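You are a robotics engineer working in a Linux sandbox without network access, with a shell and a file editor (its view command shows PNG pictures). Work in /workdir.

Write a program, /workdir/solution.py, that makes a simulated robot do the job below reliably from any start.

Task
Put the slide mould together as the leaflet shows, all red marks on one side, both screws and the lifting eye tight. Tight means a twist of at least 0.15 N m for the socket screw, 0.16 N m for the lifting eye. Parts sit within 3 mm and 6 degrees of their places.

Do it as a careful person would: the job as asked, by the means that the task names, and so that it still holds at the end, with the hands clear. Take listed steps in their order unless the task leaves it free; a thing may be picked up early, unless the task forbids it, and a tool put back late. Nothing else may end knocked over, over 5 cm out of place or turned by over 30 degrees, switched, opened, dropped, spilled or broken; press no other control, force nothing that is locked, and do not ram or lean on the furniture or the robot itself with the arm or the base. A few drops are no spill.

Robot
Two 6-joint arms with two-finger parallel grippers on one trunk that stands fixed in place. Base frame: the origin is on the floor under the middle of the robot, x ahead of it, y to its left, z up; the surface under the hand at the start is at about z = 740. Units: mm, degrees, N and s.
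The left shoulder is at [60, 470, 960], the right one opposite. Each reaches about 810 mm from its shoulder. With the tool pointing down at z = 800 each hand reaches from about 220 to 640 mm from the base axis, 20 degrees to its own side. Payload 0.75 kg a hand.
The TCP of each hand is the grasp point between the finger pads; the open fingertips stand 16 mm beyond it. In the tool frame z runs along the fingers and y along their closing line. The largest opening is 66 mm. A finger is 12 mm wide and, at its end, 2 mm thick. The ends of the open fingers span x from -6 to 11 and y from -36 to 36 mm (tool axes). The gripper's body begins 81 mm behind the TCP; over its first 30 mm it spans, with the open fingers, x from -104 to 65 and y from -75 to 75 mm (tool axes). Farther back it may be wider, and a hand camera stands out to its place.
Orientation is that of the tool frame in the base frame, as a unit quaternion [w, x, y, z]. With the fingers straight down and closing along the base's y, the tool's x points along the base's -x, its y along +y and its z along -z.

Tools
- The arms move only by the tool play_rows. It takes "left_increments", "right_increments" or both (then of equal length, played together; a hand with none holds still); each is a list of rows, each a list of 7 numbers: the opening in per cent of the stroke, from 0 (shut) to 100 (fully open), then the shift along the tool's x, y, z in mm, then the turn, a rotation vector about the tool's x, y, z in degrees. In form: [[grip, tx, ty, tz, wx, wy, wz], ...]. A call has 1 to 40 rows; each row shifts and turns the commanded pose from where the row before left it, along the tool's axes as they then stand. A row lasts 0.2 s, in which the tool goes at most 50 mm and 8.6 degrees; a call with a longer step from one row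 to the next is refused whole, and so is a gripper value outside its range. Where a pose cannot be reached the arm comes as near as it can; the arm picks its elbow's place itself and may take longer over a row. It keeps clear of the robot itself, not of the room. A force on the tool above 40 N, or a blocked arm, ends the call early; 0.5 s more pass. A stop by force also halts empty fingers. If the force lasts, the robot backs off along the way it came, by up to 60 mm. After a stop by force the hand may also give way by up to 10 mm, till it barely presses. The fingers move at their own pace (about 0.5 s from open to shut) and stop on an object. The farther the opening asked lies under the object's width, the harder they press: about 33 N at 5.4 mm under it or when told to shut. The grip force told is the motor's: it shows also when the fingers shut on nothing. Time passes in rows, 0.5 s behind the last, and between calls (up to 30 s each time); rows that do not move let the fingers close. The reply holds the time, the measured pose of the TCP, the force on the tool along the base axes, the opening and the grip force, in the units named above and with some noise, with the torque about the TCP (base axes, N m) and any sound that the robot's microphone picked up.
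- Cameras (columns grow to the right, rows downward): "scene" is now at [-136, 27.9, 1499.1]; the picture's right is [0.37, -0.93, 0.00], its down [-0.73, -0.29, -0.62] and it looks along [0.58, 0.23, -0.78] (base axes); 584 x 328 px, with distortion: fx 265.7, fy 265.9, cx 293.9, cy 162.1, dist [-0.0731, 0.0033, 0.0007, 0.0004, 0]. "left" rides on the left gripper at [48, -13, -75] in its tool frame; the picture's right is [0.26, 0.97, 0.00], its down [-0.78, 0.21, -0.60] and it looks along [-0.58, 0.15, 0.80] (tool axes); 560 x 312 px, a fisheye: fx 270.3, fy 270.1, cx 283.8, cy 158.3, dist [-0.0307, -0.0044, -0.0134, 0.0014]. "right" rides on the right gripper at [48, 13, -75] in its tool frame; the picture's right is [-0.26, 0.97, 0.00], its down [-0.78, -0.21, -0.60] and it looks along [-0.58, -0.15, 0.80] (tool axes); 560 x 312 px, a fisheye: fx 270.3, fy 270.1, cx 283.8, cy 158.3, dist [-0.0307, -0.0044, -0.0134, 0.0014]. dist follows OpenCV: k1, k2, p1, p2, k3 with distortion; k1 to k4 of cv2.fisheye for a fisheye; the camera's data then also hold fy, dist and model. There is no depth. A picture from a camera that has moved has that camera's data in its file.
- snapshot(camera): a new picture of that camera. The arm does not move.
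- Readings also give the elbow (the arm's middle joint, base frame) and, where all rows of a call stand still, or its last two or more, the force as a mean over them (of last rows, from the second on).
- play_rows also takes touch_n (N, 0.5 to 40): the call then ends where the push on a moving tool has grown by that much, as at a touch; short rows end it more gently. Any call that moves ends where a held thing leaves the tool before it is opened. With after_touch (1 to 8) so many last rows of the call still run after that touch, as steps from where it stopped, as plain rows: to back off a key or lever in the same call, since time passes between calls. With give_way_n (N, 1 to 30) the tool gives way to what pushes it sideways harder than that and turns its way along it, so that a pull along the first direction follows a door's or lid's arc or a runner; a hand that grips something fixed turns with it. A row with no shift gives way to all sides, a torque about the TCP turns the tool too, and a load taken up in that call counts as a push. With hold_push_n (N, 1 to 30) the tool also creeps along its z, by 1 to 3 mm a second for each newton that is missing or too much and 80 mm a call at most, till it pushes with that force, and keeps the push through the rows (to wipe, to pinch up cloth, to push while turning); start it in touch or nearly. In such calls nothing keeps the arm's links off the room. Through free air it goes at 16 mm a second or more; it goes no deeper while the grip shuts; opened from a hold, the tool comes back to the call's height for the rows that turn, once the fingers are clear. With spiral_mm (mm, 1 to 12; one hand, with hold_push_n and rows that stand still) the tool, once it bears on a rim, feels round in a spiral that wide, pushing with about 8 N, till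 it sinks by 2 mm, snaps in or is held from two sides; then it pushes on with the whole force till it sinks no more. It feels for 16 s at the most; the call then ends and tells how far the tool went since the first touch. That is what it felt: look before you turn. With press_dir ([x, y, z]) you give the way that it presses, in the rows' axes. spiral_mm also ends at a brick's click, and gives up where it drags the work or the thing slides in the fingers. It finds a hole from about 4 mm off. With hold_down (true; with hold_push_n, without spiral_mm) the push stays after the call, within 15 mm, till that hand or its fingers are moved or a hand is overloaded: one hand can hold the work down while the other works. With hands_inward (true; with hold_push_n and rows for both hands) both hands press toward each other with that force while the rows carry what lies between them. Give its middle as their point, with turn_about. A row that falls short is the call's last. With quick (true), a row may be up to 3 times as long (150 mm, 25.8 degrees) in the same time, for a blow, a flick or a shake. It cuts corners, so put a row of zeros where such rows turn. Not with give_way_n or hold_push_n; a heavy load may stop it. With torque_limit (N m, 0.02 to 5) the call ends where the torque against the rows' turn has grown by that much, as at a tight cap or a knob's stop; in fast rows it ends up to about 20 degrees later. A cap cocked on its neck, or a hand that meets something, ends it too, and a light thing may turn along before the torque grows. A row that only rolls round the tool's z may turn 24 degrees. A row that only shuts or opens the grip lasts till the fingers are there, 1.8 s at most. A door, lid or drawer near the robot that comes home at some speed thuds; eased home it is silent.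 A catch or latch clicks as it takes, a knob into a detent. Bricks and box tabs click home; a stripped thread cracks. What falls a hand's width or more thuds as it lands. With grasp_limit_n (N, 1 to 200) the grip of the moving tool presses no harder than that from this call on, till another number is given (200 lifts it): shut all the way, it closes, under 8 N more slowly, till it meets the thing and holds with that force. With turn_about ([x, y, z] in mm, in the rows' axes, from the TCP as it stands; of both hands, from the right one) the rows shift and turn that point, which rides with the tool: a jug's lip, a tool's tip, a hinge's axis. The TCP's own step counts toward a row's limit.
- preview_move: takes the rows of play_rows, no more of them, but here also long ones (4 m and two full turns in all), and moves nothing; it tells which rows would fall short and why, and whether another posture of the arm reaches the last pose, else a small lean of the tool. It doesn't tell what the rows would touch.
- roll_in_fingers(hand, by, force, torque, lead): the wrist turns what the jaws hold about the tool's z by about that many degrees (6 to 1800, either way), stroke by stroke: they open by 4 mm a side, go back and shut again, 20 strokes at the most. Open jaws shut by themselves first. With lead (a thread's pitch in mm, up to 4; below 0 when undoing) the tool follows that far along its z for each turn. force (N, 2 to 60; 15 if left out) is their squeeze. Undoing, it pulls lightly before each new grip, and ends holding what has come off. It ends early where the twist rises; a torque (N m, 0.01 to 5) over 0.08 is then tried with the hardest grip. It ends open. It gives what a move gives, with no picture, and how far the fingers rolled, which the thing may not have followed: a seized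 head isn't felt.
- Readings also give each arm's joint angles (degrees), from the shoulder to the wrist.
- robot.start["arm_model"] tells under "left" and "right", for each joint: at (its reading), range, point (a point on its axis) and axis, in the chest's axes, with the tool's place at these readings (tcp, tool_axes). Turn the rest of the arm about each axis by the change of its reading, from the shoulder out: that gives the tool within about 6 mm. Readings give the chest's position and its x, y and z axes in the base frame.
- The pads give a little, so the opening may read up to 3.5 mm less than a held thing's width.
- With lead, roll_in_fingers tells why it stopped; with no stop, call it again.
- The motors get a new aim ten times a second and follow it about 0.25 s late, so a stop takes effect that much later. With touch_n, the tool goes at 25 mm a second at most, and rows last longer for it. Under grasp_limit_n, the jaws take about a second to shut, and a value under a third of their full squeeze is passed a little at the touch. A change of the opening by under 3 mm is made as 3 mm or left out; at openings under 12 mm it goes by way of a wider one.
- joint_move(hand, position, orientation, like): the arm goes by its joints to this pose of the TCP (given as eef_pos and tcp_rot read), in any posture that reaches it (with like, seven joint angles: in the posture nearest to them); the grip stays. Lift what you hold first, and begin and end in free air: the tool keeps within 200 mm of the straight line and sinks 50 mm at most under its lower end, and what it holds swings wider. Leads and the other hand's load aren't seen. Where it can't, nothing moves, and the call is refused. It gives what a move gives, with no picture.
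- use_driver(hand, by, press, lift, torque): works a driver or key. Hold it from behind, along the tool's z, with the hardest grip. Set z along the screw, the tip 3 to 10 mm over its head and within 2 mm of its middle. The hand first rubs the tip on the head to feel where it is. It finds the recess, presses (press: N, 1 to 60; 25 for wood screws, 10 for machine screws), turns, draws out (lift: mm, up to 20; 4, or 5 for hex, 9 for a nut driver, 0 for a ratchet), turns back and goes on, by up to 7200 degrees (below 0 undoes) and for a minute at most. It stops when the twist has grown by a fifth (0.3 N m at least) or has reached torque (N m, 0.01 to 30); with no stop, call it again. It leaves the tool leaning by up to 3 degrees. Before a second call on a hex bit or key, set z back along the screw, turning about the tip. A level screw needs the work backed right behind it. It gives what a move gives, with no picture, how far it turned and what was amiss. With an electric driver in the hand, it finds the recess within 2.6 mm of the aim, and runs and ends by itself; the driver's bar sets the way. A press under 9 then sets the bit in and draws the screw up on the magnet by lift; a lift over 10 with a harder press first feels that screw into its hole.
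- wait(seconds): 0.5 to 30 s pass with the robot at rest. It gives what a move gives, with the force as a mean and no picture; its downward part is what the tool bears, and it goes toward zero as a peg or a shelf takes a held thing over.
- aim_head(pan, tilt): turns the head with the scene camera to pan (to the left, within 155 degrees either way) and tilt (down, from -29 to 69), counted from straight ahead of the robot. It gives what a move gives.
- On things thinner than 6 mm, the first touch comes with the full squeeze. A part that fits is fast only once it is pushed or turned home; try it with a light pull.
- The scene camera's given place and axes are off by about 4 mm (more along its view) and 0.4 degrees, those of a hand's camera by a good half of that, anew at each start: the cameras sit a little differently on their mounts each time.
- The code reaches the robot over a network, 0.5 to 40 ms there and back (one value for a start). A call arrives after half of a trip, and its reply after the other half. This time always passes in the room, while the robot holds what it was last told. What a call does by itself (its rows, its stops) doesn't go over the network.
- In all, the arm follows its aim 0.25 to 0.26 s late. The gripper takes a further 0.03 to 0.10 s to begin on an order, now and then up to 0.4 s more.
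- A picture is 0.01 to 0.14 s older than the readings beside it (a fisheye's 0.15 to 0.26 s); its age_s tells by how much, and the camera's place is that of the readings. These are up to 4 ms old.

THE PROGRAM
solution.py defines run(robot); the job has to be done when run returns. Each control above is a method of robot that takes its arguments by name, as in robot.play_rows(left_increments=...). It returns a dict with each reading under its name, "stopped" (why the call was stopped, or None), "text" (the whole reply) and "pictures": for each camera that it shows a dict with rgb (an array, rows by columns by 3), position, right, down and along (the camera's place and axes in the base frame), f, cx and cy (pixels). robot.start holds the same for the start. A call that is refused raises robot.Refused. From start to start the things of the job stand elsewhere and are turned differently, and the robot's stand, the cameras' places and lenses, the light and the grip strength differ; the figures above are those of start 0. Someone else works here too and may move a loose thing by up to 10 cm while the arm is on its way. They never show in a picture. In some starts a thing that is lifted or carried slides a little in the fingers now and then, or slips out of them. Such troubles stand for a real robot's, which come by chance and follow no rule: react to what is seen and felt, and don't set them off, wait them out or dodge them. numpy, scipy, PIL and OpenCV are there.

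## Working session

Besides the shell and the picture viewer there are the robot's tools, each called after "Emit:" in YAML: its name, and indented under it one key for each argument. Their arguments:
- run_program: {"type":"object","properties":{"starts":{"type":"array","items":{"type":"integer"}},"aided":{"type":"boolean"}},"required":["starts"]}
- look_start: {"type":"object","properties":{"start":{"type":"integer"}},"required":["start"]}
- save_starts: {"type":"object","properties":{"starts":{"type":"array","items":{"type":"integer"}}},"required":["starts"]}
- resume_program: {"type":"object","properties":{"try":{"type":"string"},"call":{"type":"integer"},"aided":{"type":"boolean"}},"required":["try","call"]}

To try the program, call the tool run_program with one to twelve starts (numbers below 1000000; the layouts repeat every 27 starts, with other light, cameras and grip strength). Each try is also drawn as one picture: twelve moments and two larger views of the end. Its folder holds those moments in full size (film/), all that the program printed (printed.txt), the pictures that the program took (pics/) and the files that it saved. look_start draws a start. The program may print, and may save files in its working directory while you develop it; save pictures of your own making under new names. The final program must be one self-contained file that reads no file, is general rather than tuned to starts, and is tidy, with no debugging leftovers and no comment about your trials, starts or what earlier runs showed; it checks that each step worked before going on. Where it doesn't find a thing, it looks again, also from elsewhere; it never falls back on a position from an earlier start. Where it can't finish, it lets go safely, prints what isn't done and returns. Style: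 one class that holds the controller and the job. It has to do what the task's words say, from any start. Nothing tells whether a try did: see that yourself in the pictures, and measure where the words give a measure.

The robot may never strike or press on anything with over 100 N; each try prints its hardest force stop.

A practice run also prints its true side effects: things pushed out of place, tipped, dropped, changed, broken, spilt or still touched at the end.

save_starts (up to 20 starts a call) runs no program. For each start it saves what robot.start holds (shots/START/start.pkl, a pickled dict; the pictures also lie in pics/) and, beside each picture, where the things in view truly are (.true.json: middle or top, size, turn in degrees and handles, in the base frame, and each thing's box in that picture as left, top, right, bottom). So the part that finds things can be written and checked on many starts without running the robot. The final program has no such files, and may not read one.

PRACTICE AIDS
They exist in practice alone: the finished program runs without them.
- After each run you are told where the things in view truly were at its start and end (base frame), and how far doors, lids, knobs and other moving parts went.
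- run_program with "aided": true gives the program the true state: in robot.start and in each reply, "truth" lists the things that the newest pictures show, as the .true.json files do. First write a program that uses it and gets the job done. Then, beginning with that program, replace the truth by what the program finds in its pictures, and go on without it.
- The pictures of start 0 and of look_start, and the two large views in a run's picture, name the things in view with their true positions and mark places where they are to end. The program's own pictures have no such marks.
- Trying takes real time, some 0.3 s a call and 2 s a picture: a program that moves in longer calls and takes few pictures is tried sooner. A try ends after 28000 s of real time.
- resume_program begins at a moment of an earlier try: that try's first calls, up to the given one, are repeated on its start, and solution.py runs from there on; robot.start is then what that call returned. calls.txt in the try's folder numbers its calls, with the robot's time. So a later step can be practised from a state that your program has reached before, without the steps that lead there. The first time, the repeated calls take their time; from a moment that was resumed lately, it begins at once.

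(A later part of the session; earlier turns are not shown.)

```bash
cd /workdir; cat src/c_vision.py src/d_arm.py
```

```text
# ---------------------------------------------------------------- pictures

def new_body(shape, pose, spread=(0,) * 6, use=True):
    """A shape at a pose, with the spread (mm, degrees, own axes) of that pose."""
    return Record(shape=shape, pose=pose, spread=np.array(spread, float), use=use, score=0.0, seen=0)


def new_view(data):
    """A picture with its camera. screens are convex solids, in the camera's frame, that hide what lies behind."""
    rgb = np.asarray(data['rgb'])
    axes = Rotation.from_matrix(np.array([data['right'], data['down'], data['along']], float).T).as_matrix()
    level = cv2.GaussianBlur(np.sqrt(rgb.astype(np.float32) + 8) * 12, (0, 0), 0.7)
    return Record(data=data, rgb=rgb, pose=frame(data['position'], axes), fisheye=data['model'] == 'fisheye',
                  slopes=[cv2.Sobel(level, cv2.CV_32F, 1 - i, i, scale=0.125) for i in (0, 1)],
                  screens=[], maps=None)


def screens_of(shape, camera, margin=0.9):
    """A shape's solids in the frame of a camera whose pose is given in the shape's frame."""
    return [np.c_[p[:, :3] @ camera[:3, :3], p[:, 3] + p[:, :3] @ camera[:3, 3] - margin] for p in shape.solids]


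def project(view, points):
    """Pixels of points in the camera's frame."""
    data, k = view.data, view.data['dist']
    x, y, z = points[..., 0], points[..., 1], points[..., 2]
    if view.fisheye:
        radius = np.hypot(x, y) + 1e-9
        angle = np.arctan2(radius, z)
        t = np.minimum(angle, 1.2) ** 2
        scale = angle * (1 + t * (k[0] + t * (k[1] + t * (k[2] + t * k[3])))) / radius
        u, v = x * scale, y * scale
    else:
        x, y = x / np.maximum(z, 1), y / np.maximum(z, 1)
        t = np.minimum(x * x + y * y, 3)
        scale = 1 + t * (k[0] + t * (k[1] + t * k[4]))
        u = x * scale + 2 * k[2] * x * y + k[3] * (t + 2 * x * x)
        v = y * scale + 2 * k[3] * x * y + k[2] * (t + 2 * y * y)
    return np.stack([u * data['f'] + data['cx'], v * data['fy'] + data['cy']], -1)


def in_picture(view, pixels, border=3):
    height, width = view.rgb.shape[:2]
    u, v = pixels[..., 0], pixels[..., 1]
    good = (u > border) & (u < width - 1 - border) & (v > border) & (v < height - 1 - border)
    if view.fisheye:
        good &= np.hypot(u - view.data['cx'], v - view.data['cy']) < 0.95 * view.data['f']
    return good


def colours(view, points):
    """The picture's colours at a grid of points in the base frame."""
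    pixels = project(view, carry(inverse(view.pose), points)).astype(np.float32)
    return cv2.remap(view.rgb, pixels[..., 0], pixels[..., 1], cv2.INTER_CUBIC).astype(np.float32)


def unhidden(view, points, bodies=(), own=None):
    """Which points of the base frame are in the picture and not hidden."""
    local = carry(inverse(view.pose), points)
    good = in_picture(view, project(view, local))
    for planes in view.screens:
        good &= ~blocked(np.zeros(3), local, planes, 0)
    for body in bodies:
        back = inverse(body.pose)
        eye, there = carry(back, view.pose[:3, 3]), carry(back, points)
        there = there + 0.8 * unit(eye - there)
        for planes in body.shape.solids:
            good &= ~blocked(eye, there, planes, -0.35 if body is own else 0)
    return good


def visible(view, body, bodies):
    edges = facing(body.shape, carry(inverse(body.pose), view.pose[:3, 3]))
    return edges[unhidden(view, carry(body.pose, edges[:, :3]), bodies, body)]


def trace(view, pose, edges):
    """Camera-frame points, pixels and unit normals in the picture of a body's edges."""
    local = inverse(view.pose) @ pose
    points = carry(local, edges[:, :3])
    pixels = project(view, points)
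    along = unit(project(view, points + 0.1 * edges[:, 3:6] @ local[:3, :3].T) - pixels)
    return points, pixels, np.c_[-along[:, 1], along[:, 0]]


def match(view, pixels, normals, shades, width):
    """Offset along each normal, and strength (0 to 1), of the best edge within about width pixels."""
    reach = int(np.ceil(2 * width + 1.5))
    steps = np.arange(-reach, reach + 0.1, 0.5)
    grid = (pixels[:, None] + steps[:, None] * normals[:, None]).astype(np.float32)
    gx, gy = (cv2.remap(s, grid[..., 0], grid[..., 1], cv2.INTER_CUBIC) for s in view.slopes)
    nx, ny = normals[:, 0, None, None], normals[:, 1, None, None]
    across, along = gx * nx + gy * ny, gy * nx - gx * ny
    power = np.sqrt((across ** 2).mean(2))
    strength = np.clip(power - 0.8 * np.sqrt((along ** 2).mean(2)) - 0.8, 0, None)
    strength = strength / (strength + 2.5) * (across.sum(2) * shades[:, None] >= 0)
    left, middle, right = power[:, :-2], power[:, 1:-1], power[:, 2:]
    peak = (middle > left) & (middle >= right)
    offsets = steps[1:-1] + 0.25 * (right - left) / np.maximum(2 * middle - left - right, 1e-6) * peak
    strength = strength[:, 1:-1] * peak
    best = (strength * np.exp(-0.5 * (offsets / width) ** 2)).argmax(1)
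    rows = np.arange(len(best))
    return offsets[rows, best], strength[rows, best]


def fit(view, bodies, spread=(0,) * 6, widths=(4, 3, 2, 1.5, 1, 0.8, 0.7), pivot=None):
    """Moves the bodies and the camera, each within its spread, till edges and picture agree.

    The camera turns about pivot, a frame given in the camera's own. Returns the share of edges found."""
    pivot = np.eye(4) if pivot is None else pivot
    used = [body for body in bodies if body.use]
    spreads = np.concatenate([spread] + [body.spread for body in used])
    free = spreads > 0
    total = np.zeros(len(spreads))
    for index, width in enumerate(widths):
        if index % 3 == 0:
            edges = [visible(view, body, bodies) for body in used]
        normal = np.diag(1 / np.where(free, spreads, 1) ** 2)
        pull = -normal @ total
        for slot, (body, rows) in enumerate(zip(used, edges), 1):
            body.seen, body.score = len(rows), 0.0
            if not len(rows):
                continue
            points, pixels, normals = trace(view, body.pose, rows)
            offsets, strength = match(view, pixels, normals, rows[:, 6], width)
            body.score = float(np.mean(np.minimum(1, 2 * strength) * np.exp(-0.5 * (offsets / 0.8) ** 2)))
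            weights = strength / (1 + (offsets / (0.7 * width)) ** 2) ** 2 / (0.8 * width + 0.2) ** 2
            gain = np.stack([((project(view, points + 0.05 * axis) - pixels) * normals).sum(1) / 0.05
                             for axis in np.eye(3)], 1)
            own = gain @ view.pose[:3, :3].T @ body.pose[:3, :3]
            eye = gain @ pivot[:3, :3]
            jacobian = np.zeros((len(rows), len(total)))
            jacobian[:, :6] = -np.c_[eye, np.radians(np.cross(carry(inverse(pivot), points), eye))]
            jacobian[:, 6 * slot:6 * slot + 6] = np.c_[own, np.radians(np.cross(rows[:, :3], own))]
            jacobian *= free
            normal += jacobian.T @ (jacobian * weights[:, None])
            pull += jacobian.T @ (weights * offsets)
        step = np.linalg.solve(normal, pull) * free
        total += step
        view.pose = moved(view.pose @ pivot, step[:6]) @ inverse(pivot)
        for slot, body in enumerate(used, 1):
            body.pose = moved(body.pose, step[6 * slot:6 * slot + 6])
    view.normal = normal
    return sum(body.score * body.seen for body in used) / max(1, sum(body.seen for body in used))


def edge_maps(view):
    """Edge strength in eight directions, thinned and then spread for a coarse search."""
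    if view.maps is None:
        gx, gy = view.slopes
        xx, xy, yy = (gx * gx).mean(2), (gx * gy).mean(2), (gy * gy).mean(2)
        angle = 0.5 * np.arctan2(2 * xy, xx - yy)
        power = np.sqrt(np.hypot(xx - yy, 2 * xy))
        v, u = np.indices(power.shape, np.float32)
        for sign in (-1, 1):
            beside = cv2.remap(power, u + sign * np.cos(angle), v + sign * np.sin(angle), cv2.INTER_LINEAR)
            power = power * (power >= beside)
        power = np.clip(power - 1.2, 0, None)
        power = power / (power + 2.5)
        view.maps = []
        for index in range(8):
            layer = (power * np.cos(angle - index * np.pi / 8) ** 8).astype(np.float32)
            layer = cv2.GaussianBlur(cv2.dilate(layer, np.ones((3, 3))), (0, 0), 1.2)
            view.maps.append(layer - 0.7 * cv2.blur(layer, (21, 21)))
        view.maps = np.array(view.maps)
    return view.maps


def search(view, body, bodies, reach, yaws, count=4):
    """The most promising poses of a body within reach (mm) in its own plane, turned by one of yaws."""
    maps = edge_maps(view)
    pitch = 1.6 * np.linalg.norm(body.pose[:3, 3] - view.pose[:3, 3]) / view.data['f']
    pitch = max(pitch, reach / 28)
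    span = np.arange(-int(reach / pitch), int(reach / pitch) + 1) * pitch
    shifts = np.stack([*np.meshgrid(span, span), np.zeros((len(span),) * 2)], -1).reshape(-1, 3)
    others = [other for other in bodies if other is not body]
    found = []
    for yaw in yaws:
        trial = new_body(body.shape, moved(body.pose, np.r_[0, 0, 0, 0, 0, yaw]))
        edges = visible(view, trial, others + [trial])
        if len(edges) < 6:
            continue
        edges = edges[np.linspace(0, len(edges) - 1, min(len(edges), 130)).astype(int)]
        points, _, normals = trace(view, trial.pose, edges)
        layer = np.round(np.arctan2(normals[:, 1], normals[:, 0]) * 8 / np.pi).astype(int) % 8
        pixels = project(view, points + (shifts @ trial.pose[:3, :3].T @ view.pose[:3, :3])[:, None])
        good = in_picture(view, pixels)
        pixels = np.round(pixels * good[..., None]).astype(int)
        scores = (maps[layer, pixels[..., 1], pixels[..., 0]] * good).mean(1).reshape(len(span), -1)
        peaks = np.flatnonzero(scores >= cv2.dilate(scores, np.ones((5, 5))))
        found += [(scores.flat[i], moved(trial.pose, np.r_[shifts[i], 0, 0, 0]))
                  for i in peaks[np.argsort(-scores.flat[peaks])[:count]]]
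    return [pose for _, pose in sorted(found, key=lambda item: -item[0])[:count]]


# ---------------------------------------------------------------- arms

DOWN = np.diag([-1.0, 1.0, -1.0])
UPPER_ARM, FOREARM, HAND = np.array([59.5, 0, 300]), 300.0, 199.75
LOWEST = np.array([-175, -104, 2, -175, -105, -175.0])
HIGHEST = np.array([175, 70, 178, 175, 126, 175.0])


def links(arm, joints):
    """Frames at the shoulder's two joints, the elbow, the wrist's three joints and the TCP."""
    frames = [frame(arm.shoulder)]
    for angle, axis, link in zip(joints, (Z * arm.sign, Y, Y, Z * arm.sign, Y, Z * arm.sign),
                                 (0 * Z, 0 * Z, UPPER_ARM, FOREARM * Z, 0 * Z, 0 * Z)):
        frames.append(frames[-1] @ frame(link, turn(axis * angle)))
    return frames[1:] + [frames[-1] @ frame(HAND * Z)]


def pose_at(arm, joints):
    return links(arm, joints)[-1]


def joints_for(arm, pose, spare=0.0):
    """The joint angles that give a pose of the TCP, or None if it is not in reach with so many mm to spare."""
    wrist = pose[:3, 3] - HAND * pose[:3, 2] - arm.shoulder
    upper, span = np.linalg.norm(UPPER_ARM), np.linalg.norm(wrist)
    if not 150 < span < upper + FOREARM - spare:
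        return None
    bend = np.arccos((span ** 2 - upper ** 2 - FOREARM ** 2) / (2 * upper * FOREARM))
    kink = np.arctan2(UPPER_ARM[0], UPPER_ARM[2])
    lean = np.arccos(wrist[2] / span) - np.arctan2(FOREARM * np.sin(bend), upper + FOREARM * np.cos(bend)) - kink
    swing = np.arctan2(wrist[1], wrist[0])
    rest = (turn(Z * np.degrees(swing)) @ turn(Y * np.degrees(lean + bend + kink))).T @ pose[:3, :3]
    joints = np.degrees([arm.sign * swing, lean, bend + kink, arm.sign * np.arctan2(rest[1, 2], rest[0, 2]),
                         np.arccos(np.clip(rest[2, 2], -1, 1)), arm.sign * np.arctan2(rest[2, 1], -rest[2, 0])])
    return joints if (joints > LOWEST).all() and (joints < HIGHEST).all() else None


def jacobian(arm, joints):
    """Shift (mm) and turn (rad) of the TCP, along the base's axes, for a radian of each joint."""
    frames = links(arm, joints)
    axes = [f[:3, :3] @ a for f, a in zip(frames, (Z * arm.sign, Y, Y, Z * arm.sign, Y, Z * arm.sign))]
    return np.array([np.r_[np.cross(a, frames[-1][:3, 3] - f[:3, 3]), a] for a, f in zip(axes, frames)]).T


def lag_terms(arm, joints, way):
    """What each joint's lag behind its command grows with: gravity's torque on it, and the way it is going."""
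    frames = links(arm, joints)
    masses = ((2, (frames[1] + frames[2])[:3, 3] / 2, 0.8), (3, (frames[2] + frames[3])[:3, 3] / 2, 0.7),
              (6, carry(frames[5], 70 * Z), 1.1))
    torque = np.zeros(6)
    for index in (1, 2):
        torque[index] = sum(0.00981 * mass * (place - frames[index][:3, 3]) @ frames[0][:3, 0]
                            for last, place, mass in masses if index < last)
    return np.c_[np.ones(6), torque, way, way * np.abs(torque)]
```

```bash
cd /workdir; cat dev/x_base.py; cat dev/mk.sh
```

```text
import pickle,time
np.set_printoptions(precision=2,suppress=True,linewidth=170)
def pose_of(position, quaternion):
    return frame(position, Rotation.from_quat([*quaternion[1:], quaternion[0]]).as_matrix())
def between(a, b, share):
    return frame(a[:3, 3] + (b[:3, 3] - a[:3, 3]) * share, a[:3, :3] @ turn(step_between(a, b)[3:] * share))
NAMES={'mould base':'base','tread insert':'insert','last core':'core','parts rack':'rack','guide pin':'pin','socket screw':'screw','sprue bush':'bush','lifting eye':'eye'}
class X0:
    def __init__(s,robot):
        s.robot=robot;s.now=robot.start;s.log=[];s.out=open('out.txt','w');s.truth={};s.note(robot.start);s.things={}
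        s.arms={h:Record(name=h,shoulder=np.array([60,470*k,960.]),sign=-k,offsets=np.zeros(6),grip=100,aim=None,mount=None,lag=np.zeros(6)) for h,k in (('left',1),('right',-1))}
        s.L,s.R=s.arms['left'],s.arms['right']
    def p(s,*a): print(*a,file=s.out,flush=True)
    def note(s,r):
        T={}
        for t in r.get('truth') or []: T.setdefault(NAMES.get(t['name'],t['name']),[]).append(t)
        s.truth.update(T);s.T=T
    def tp(s,n,i=0):
        if n=='rack': return s.tp('size plug')@flat(-25,50,-22)
        t=s.truth[n][i];return flat(*t['centre'][:2],t['foot_top_z'][0],t['yaw'])
    def tt(s,*ns):
        for n in ns: s.p('   truth',n,[(t['centre'],t['yaw'],t['tilt'],t['foot_top_z']) for t in s.T.get(n,[])])
    def call(s,tool,**k):
        r=getattr(s.robot,tool)(**k);s.log.append((tool,k,r));s.note(r)
        if 'left_eef_pos' in r: s.now=r
        return r
    def extra(s,r):
        return [l for l in r['text'].split('\n') if not l.startswith(('left_','right_','time_s','chest','head pan')) and 'allow a turn' not in l]
    def read(s,a): return pose_of(s.now[a.name+'_eef_pos'],s.now[a.name+'_tcp_rot'])
    def angles(s,a):
        q=joints_for(a,s.read(a));return np.delete(s.now[a.name+'_joint angles'],2) if q is None else q
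    def tool(s,a):
        q=s.angles(a);return pose_at(a,q+a.offsets)@inverse(pose_at(a,q))@s.read(a)
    def force(s,a): return np.array(s.now.get(a.name+'_mean force',s.now[a.name+'_ft_force']))
    def sync(s,a,q=None):
        q=s.angles(a) if q is None else q;P=pose_at(a,q);r=Rotation.from_matrix(P[:3,:3]).as_quat()
        s.call('joint_move',hand=a.name,position=P[:3,3].tolist(),orientation=[r[3],*r[:3].tolist()],like=np.insert(q,2,0).tolist());a.aim=P
    def play(s,a,aims,grip=None,still=0,**o):
        if grip is not None: a.grip=grip
        rows=[]
        for P in aims:
            st=step_between(a.aim,P);n=int(np.ceil(max(np.linalg.norm(st[:3])/48,np.linalg.norm(st[3:])/8.4,1e-6)));A=a.aim
            for i in range(n):
                B=between(A,P,(i+1)/n);rows.append([a.grip,*step_between(a.aim,B).tolist()]);a.aim=B
        rows+=[[a.grip,0,0,0,0,0,0]]*still
        while rows:
            r=s.call('play_rows',**{a.name+'_increments':rows[:40]},**o);rows=rows[40:]
            if r['stopped'] or s.extra(r): s.p('  !',len(s.log),r['stopped'],s.extra(r))
            if r['stopped'] or 'out of reach' in r['text']: a.aim=s.read(a);break
        return r
    def cmd(s,a,P,lag=0):
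        q=joints_for(a,P);assert q is not None,('reach',P);return pose_at(a,q-a.offsets-lag)
    def swing(s,a,P,**o):
        q0=joints_for(a,a.aim);q=joints_for(a,s.cmd(a,P));n=int(np.abs(q-q0).max()/5)+1
        return s.play(a,[pose_at(a,q0+(q-q0)*(i+1)/n) for i in range(n)],**o)
    def line(s,a,P,step=15,lag=0,**o):
        B=s.cmd(a,P,lag);st=step_between(a.aim,B);n=int(max(np.linalg.norm(st[:3])/step,np.linalg.norm(st[3:])/8))+1
        return s.play(a,[between(a.aim,B,(i+1)/n) for i in range(n)],**o)
    def lagnow(s,a): return s.angles(a)-joints_for(a,a.aim)
    def err(s,a,P):
        T=s.tool(a);return np.r_[T[:3,3]-P[:3,3],turn_of(T[:3,:3]@P[:3,:3].T)]
    def travel(s,a,P,top=870,**o):
        T=s.tool(a)
        if T[2,3]<top-30: s.line(a,shifted(T,Z*(top-T[2,3])),30)
        s.swing(a,shifted(P,Z*max(0,top-P[2,3])),**o)
        if P[2,3]<top: s.line(a,P,25,**o)
    def descend(s,a,P,high=25,**o):
        s.line(a,shifted(P,Z*high));lag=s.lagnow(a);s.line(a,P,8,lag,**o);a.lag=s.lagnow(a);s.p('  desc',len(s.log),'err',s.err(a,P),'lag',a.lag,'F',s.force(a))
    def look(s,a):
        s.call('wait',seconds=.5)
        d=s.call('snapshot',camera=a.name)['pictures'][a.name];v=new_view(d);op=s.now[a.name+'_opening']
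        if a.mount is None:
            v.pose=inverse(s.read(a))@v.pose;b=new_body(finger_shape(op),np.eye(4))
            sc=fit(v,[b],[2,2,3.5,.25,.25,.25],(16,12,9,6,4,3,2,1.5,1,1,.8,.8));a.mount=v.pose.copy();s.p('mount',sc,a.mount[:3,3])
        v.pose=s.tool(a)@a.mount;v.model=v.pose.copy();v.screens=screens_of(finger_shape(op),a.mount);s.log[-1][2]['cam']=(v.pose.copy(),a.mount,op);return v
    def viewpoint(s,a,point,dist,tilt=0,roll=0):
        R=turn(Z*heading(point-a.shoulder))@turn(-Y*tilt)@DOWN@turn(Z*roll);k=-13 if a.name=='left' else 13
        return frame(point-R@(np.array([48,k,-75.])+unit(np.array([-.58,-.15*k/13,.8]))*dist),R)
    def sight(s,v,shape,pose,reach=25,yaws=np.arange(-6,7,2.),spread=(8,8,8,3,3,3),others=()):
        best=None;p0=v.model;v.pose=p0.copy();b=new_body(shape,pose);B=[b,*others]
        for c in search(v,b,B,reach,yaws,6):
            v.pose=pose@inverse(c)@p0
            sc=fit(v,B,spread,(6,5,4,3,3,2,2,1.5,1,1,.8,.8),pivot=inverse(v.pose)@pose)
            if best is None or sc>best[0]: best=(sc,v.pose.copy())
        v.pose=p0.copy();return best[0],p0@inverse(best[1])@pose
    def calibrate(s,a,name,dist=250):
        O=[];P0=s.tp(name);P=P0;x=np.zeros(9)
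        for tilt,roll in ((-10,0),(0,-70),(15,0),(0,70),(5,150),(-20,0)):
            V=s.viewpoint(a,P[:3,3],dist,tilt,roll)
            if joints_for(a,V,15) is None: continue
            s.travel(a,V);v=s.look(a);sc,seen=s.sight(v,SHAPES[name],P,35 if not O else 15)
            if sc>.5: O.append((s.angles(a),s.read(a),inverse(s.tool(a))@seen))
            def res(x):
                Q=moved(P0,np.r_[x[6:8],0,0,0,x[8]])
                return np.concatenate([step_between(Q,pose_at(a,q+x[:6])@inverse(pose_at(a,q))@rd@rel)/[.6,.6,.6,.15,.15,.15] for q,rd,rel in O]+[x/[3,3,3,3,3,3,2,2,1]])
            r=least_squares(res,x);x=r.x;a.offsets=x[:6];P=moved(P0,np.r_[x[6:8],0,0,0,x[8]]);s.p('cal',round(sc,2),x,'rms',np.std(r.fun).round(2))
        s.things[name]=P
    def find(s,a,name,pose=None,dist=200,tilt=0,roll=0,reach=15,move=True,**k):
        P=s.tp(name) if pose is None else pose
        if move: s.travel(a,s.viewpoint(a,P[:3,3],dist,tilt,roll))
        sc,Q=s.sight(s.look(a),SHAPES[name],P,reach,spread=(4,4,1.5,.3,.3,2),**k);s.p('find',len(s.log),name,round(sc,2),step_between(P,Q));s.things[name]=flat(*Q[:2,3],P[2,3],yaw_of(Q));return s.things[name]
    def grasp(s,a,point,yaw=None,tilt=0):
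        yaw=heading(point-a.shoulder) if yaw is None else yaw
        R=turn(Z*yaw)@turn(-Y*tilt)@DOWN;return frame(point-R@[3.5,0,0],R)
    def shut(s,a,grip=0,**o):
        s.play(a,[],grip=grip,still=1,**o);s.play(a,[],still=2);s.p('  grip',len(s.log),s.now[a.name+'_opening'],s.now[a.name+'_gripper_force'],'F',s.force(a))
    def inhand(s,a,v,name,spread=(3,1,2,1,4,2),widths=(14,10,7,5,4,3,2,1.5,1,.8,.8)):
        p0=v.pose;v.pose=a.mount.copy();b=new_body(SHAPES[name],a.hold,spread);sc=fit(v,[b],widths=widths);v.pose=p0
        s.p('inhand',len(s.log),name,round(sc,2),b.seen,step_between(a.hold,b.pose));a.hold=b.pose
        v.screens=v.screens+screens_of(b.shape,inverse(a.hold)@a.mount)
    def base(s,a,v,names=(('base',0),),reach=6):
        P=s.things['base'];sh=new_shape();O=[new_body(SHAPES[n],P@(frame((0,0,z)) if np.isscalar(z) else z)) for n,z in names]
        p0=v.pose.copy();sc=fit(v,O,(3,3,1.5,.3,.3,1),(8,6,5,4,3,2,1.5,1,.8,.8),pivot=inverse(v.pose)@P);Q=p0@inverse(v.pose)@P;v.pose=p0
        s.p('base',len(s.log),round(sc,2),[b.seen for b in O],step_between(P,Q));s.things['base']=flat(*Q[:2,3],TABLE,yaw_of(Q));return Q
    def perr(s,a,P):
        e=step_between(P,s.tool(a)@a.hold);return e
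    def rack(s,a,at=(0,0,30),dist=230,tilt=0,roll=0):
        P=s.things['rack'];s.travel(a,s.viewpoint(a,carry(P,at),dist,tilt,roll),grip=100);return s.find(a,'rack',P,move=False,reach=8)
    def near(s,n,p):
        s.p('   truth',n,[(t['centre'],t['tilt'],t['foot_top_z']) for t in s.T.get(n,[]) if np.linalg.norm(np.array(t['centre'][:2])-p[:2])<40])
    def down(s,a,G,high=40,**o):
        s.line(a,shifted(G,Z*high),still=1,**o);s.line(a,shifted(G,Z*high*.45),8,s.lagnow(a)*[1,0,0,1,0,1]+[0,-.5,0,0,0,0]);lag=s.lagnow(a);s.line(a,G,6,lag)
        s.p('  down',len(s.log),'err',s.err(a,G),'lag',lag,s.lagnow(a),'F',s.force(a))
    def up(s,a,h,**o):
        T=s.tool(a);lag=s.lagnow(a);lag[1]=1.8;lag[4]=-.3;s.line(a,shifted(T,Z*h),8,lag,**o);s.p('  up',len(s.log),'err',s.err(a,shifted(T,Z*h)),'lag',s.lagnow(a),'F',s.force(a))
    def pick(s,a,name,P,tip,width,yaw=None,tilt=0,lift=60,touch=0):
        G=s.grasp(a,P[:3,3],yaw,tilt);G=shifted(G,Z*tip-G[:3,2]*16);g=(width+14)/.66
        s.travel(a,shifted(G,Z*60),grip=g);s.down(a,shifted(G,Z*touch));s.look(a)
        if touch: s.press(a,3,spiral=0,n=5)
        s.shut(a);a.hold=inverse(s.tool(a))@P;a.hold[1,3]-=carry(a.hold,(0,0,tip))[1];s.up(a,lift);v=s.look(a);s.inhand(a,v,name,(2,2,2,3,3,0));s.near(name,P[:3,3]);s.p('   hold',a.hold[:3,3],s.now[a.name+'_opening'])
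    def press(s,a,f,spiral=4,n=10,**o):
        d=(a.aim[:3,:3].T@-Z).tolist();T=s.tool(a);t=s.now['time_s']
        r=s.play(a,[],still=n,hold_push_n=f,press_dir=d,**({'spiral_mm':spiral} if spiral else {}),**o);s.p('  press',len(s.log),s.err(a,T),s.force(a),round(r['time_s']-t,1),s.tool(a)[2,3].round(1))
        if not r['stopped']: s.p('   lag',s.lagnow(a))
    def bring(s,a,P,gap=5,yaw=None):
        T=s.tool(a)@a.hold;dy=heading(P[:3,3]-a.shoulder)-heading(T[:3,3]-a.shoulder) if yaw is None else yaw
        P=flat(*P[:3,3],yaw_of(T)+dy);G=P@inverse(a.hold);s.travel(a,shifted(G,Z*60));s.down(a,shifted(G,Z*gap));s.p('perr',s.perr(a,P));return P
    def release(s,a,g=60,h=70):
        s.play(a,[],grip=g,still=3);s.sync(a);s.look(a);s.up(a,h)
    def glide(s,a,path,learn=True,**o):
        if not hasattr(a,'w'):
            a.w=np.array([[0,0,-.15,0],[.15,.15,-.4,-.09],[.1,.05,-.3,-.05],[0,0,-.3,0],[0,0,-.32,0],[0,0,-.3,0]]);a.C=np.tile(np.diag([.3,.05,.15,.03])**2,(6,1,1))
        here=s.angles(a);lag=here-joints_for(a,a.aim);aims=[];run=np.zeros(6)
        for q in path:
            q=q-a.offsets;ch=q-here;run=np.where(ch*run>=0,run+ch,ch)
            lag=lag+((lag_terms(a,q,np.sign(ch))*a.w).sum(1)-lag)*(1-np.exp(-np.abs(ch)/.2));aims.append(pose_at(a,q-lag));here=q
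        r=s.play(a,aims,**o)
        if learn and not r['stopped'] and 'out of reach' not in r['text']:
            F=lag_terms(a,here,np.sign(run));e=s.lagnow(a)-(F*a.w).sum(1);a.C[:,0,0]+=.08**2
            for j in np.flatnonzero(np.abs(run)>.8):
                k=a.C[j]@F[j]/(F[j]@a.C[j]@F[j]+.2**2);a.w[j]+=k*e[j];a.C[j]-=np.outer(k,F[j]@a.C[j])
        return r
    def line(s,a,P,step=15,lag=0,**o):
        T=s.tool(a);st=step_between(T,P);n=int(max(np.linalg.norm(st[:3])/step,np.linalg.norm(st[3:])/8))+1
        return s.glide(a,[joints_for(a,between(T,P,(i+1)/n)) for i in range(n)],**o)
    def swing(s,a,P,**o):
        q0=s.angles(a)+a.offsets;q=joints_for(a,P);assert q is not None,('reach',P);n=int(np.abs(q-q0).max()/5)+1
        return s.glide(a,[q0+(q-q0)*(i+1)/n for i in range(n)],**o)
    def down(s,a,G,high=40,**o):
        s.line(a,shifted(G,Z*18),10,**o);e=s.err(a,shifted(G,Z*18));s.line(a,G,6)
        s.p('  down',len(s.log),'err',e[:3],s.err(a,G),'F',s.force(a))
    def up(s,a,h,**o):
        T=s.tool(a);s.line(a,shifted(T,Z*10),4,learn=False,**o);e=s.err(a,shifted(T,Z*10));s.line(a,shifted(T,Z*h),8);s.p('  up',len(s.log),'err',e,s.err(a,shifted(T,Z*h))[:3],'F',s.force(a))
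    def begin(s):
        for a in (s.L,s.R): s.sync(a);s.swing(a,frame((250,-600*a.sign,1050),DOWN))
        s.call('aim_head',pan=5,tilt=55);s.call('snapshot',camera='scene')
    def save(s):
        pickle.dump((s.robot.start,s.log),open('log.pkl','wb'));pickle.dump(({h:vars(a) for h,a in s.arms.items()},s.things,s.truth),open('state.pkl','wb'))
    def restore(s,blob):
        import base64
        A,s.things,s.truth=pickle.loads(base64.b64decode(blob))
        for h in A: vars(s.arms[h]).update(A[h])
def run(robot):
    s=X0(robot)
    try: job(s)
    except Exception:
        import traceback;s.p(traceback.format_exc())
    finally: s.save()
#!/bin/bash
# mk.sh experiment.py [run whose state to restore]
cd /workdir; cat src/[a-d]_*.py dev/x_base.py $1 > solution.py
[ -n "$2" ] && echo "BLOB='$(base64 -w0 $2/state.pkl)'" >> solution.py
python3 -c "import ast;ast.parse(open('solution.py').read())"
```

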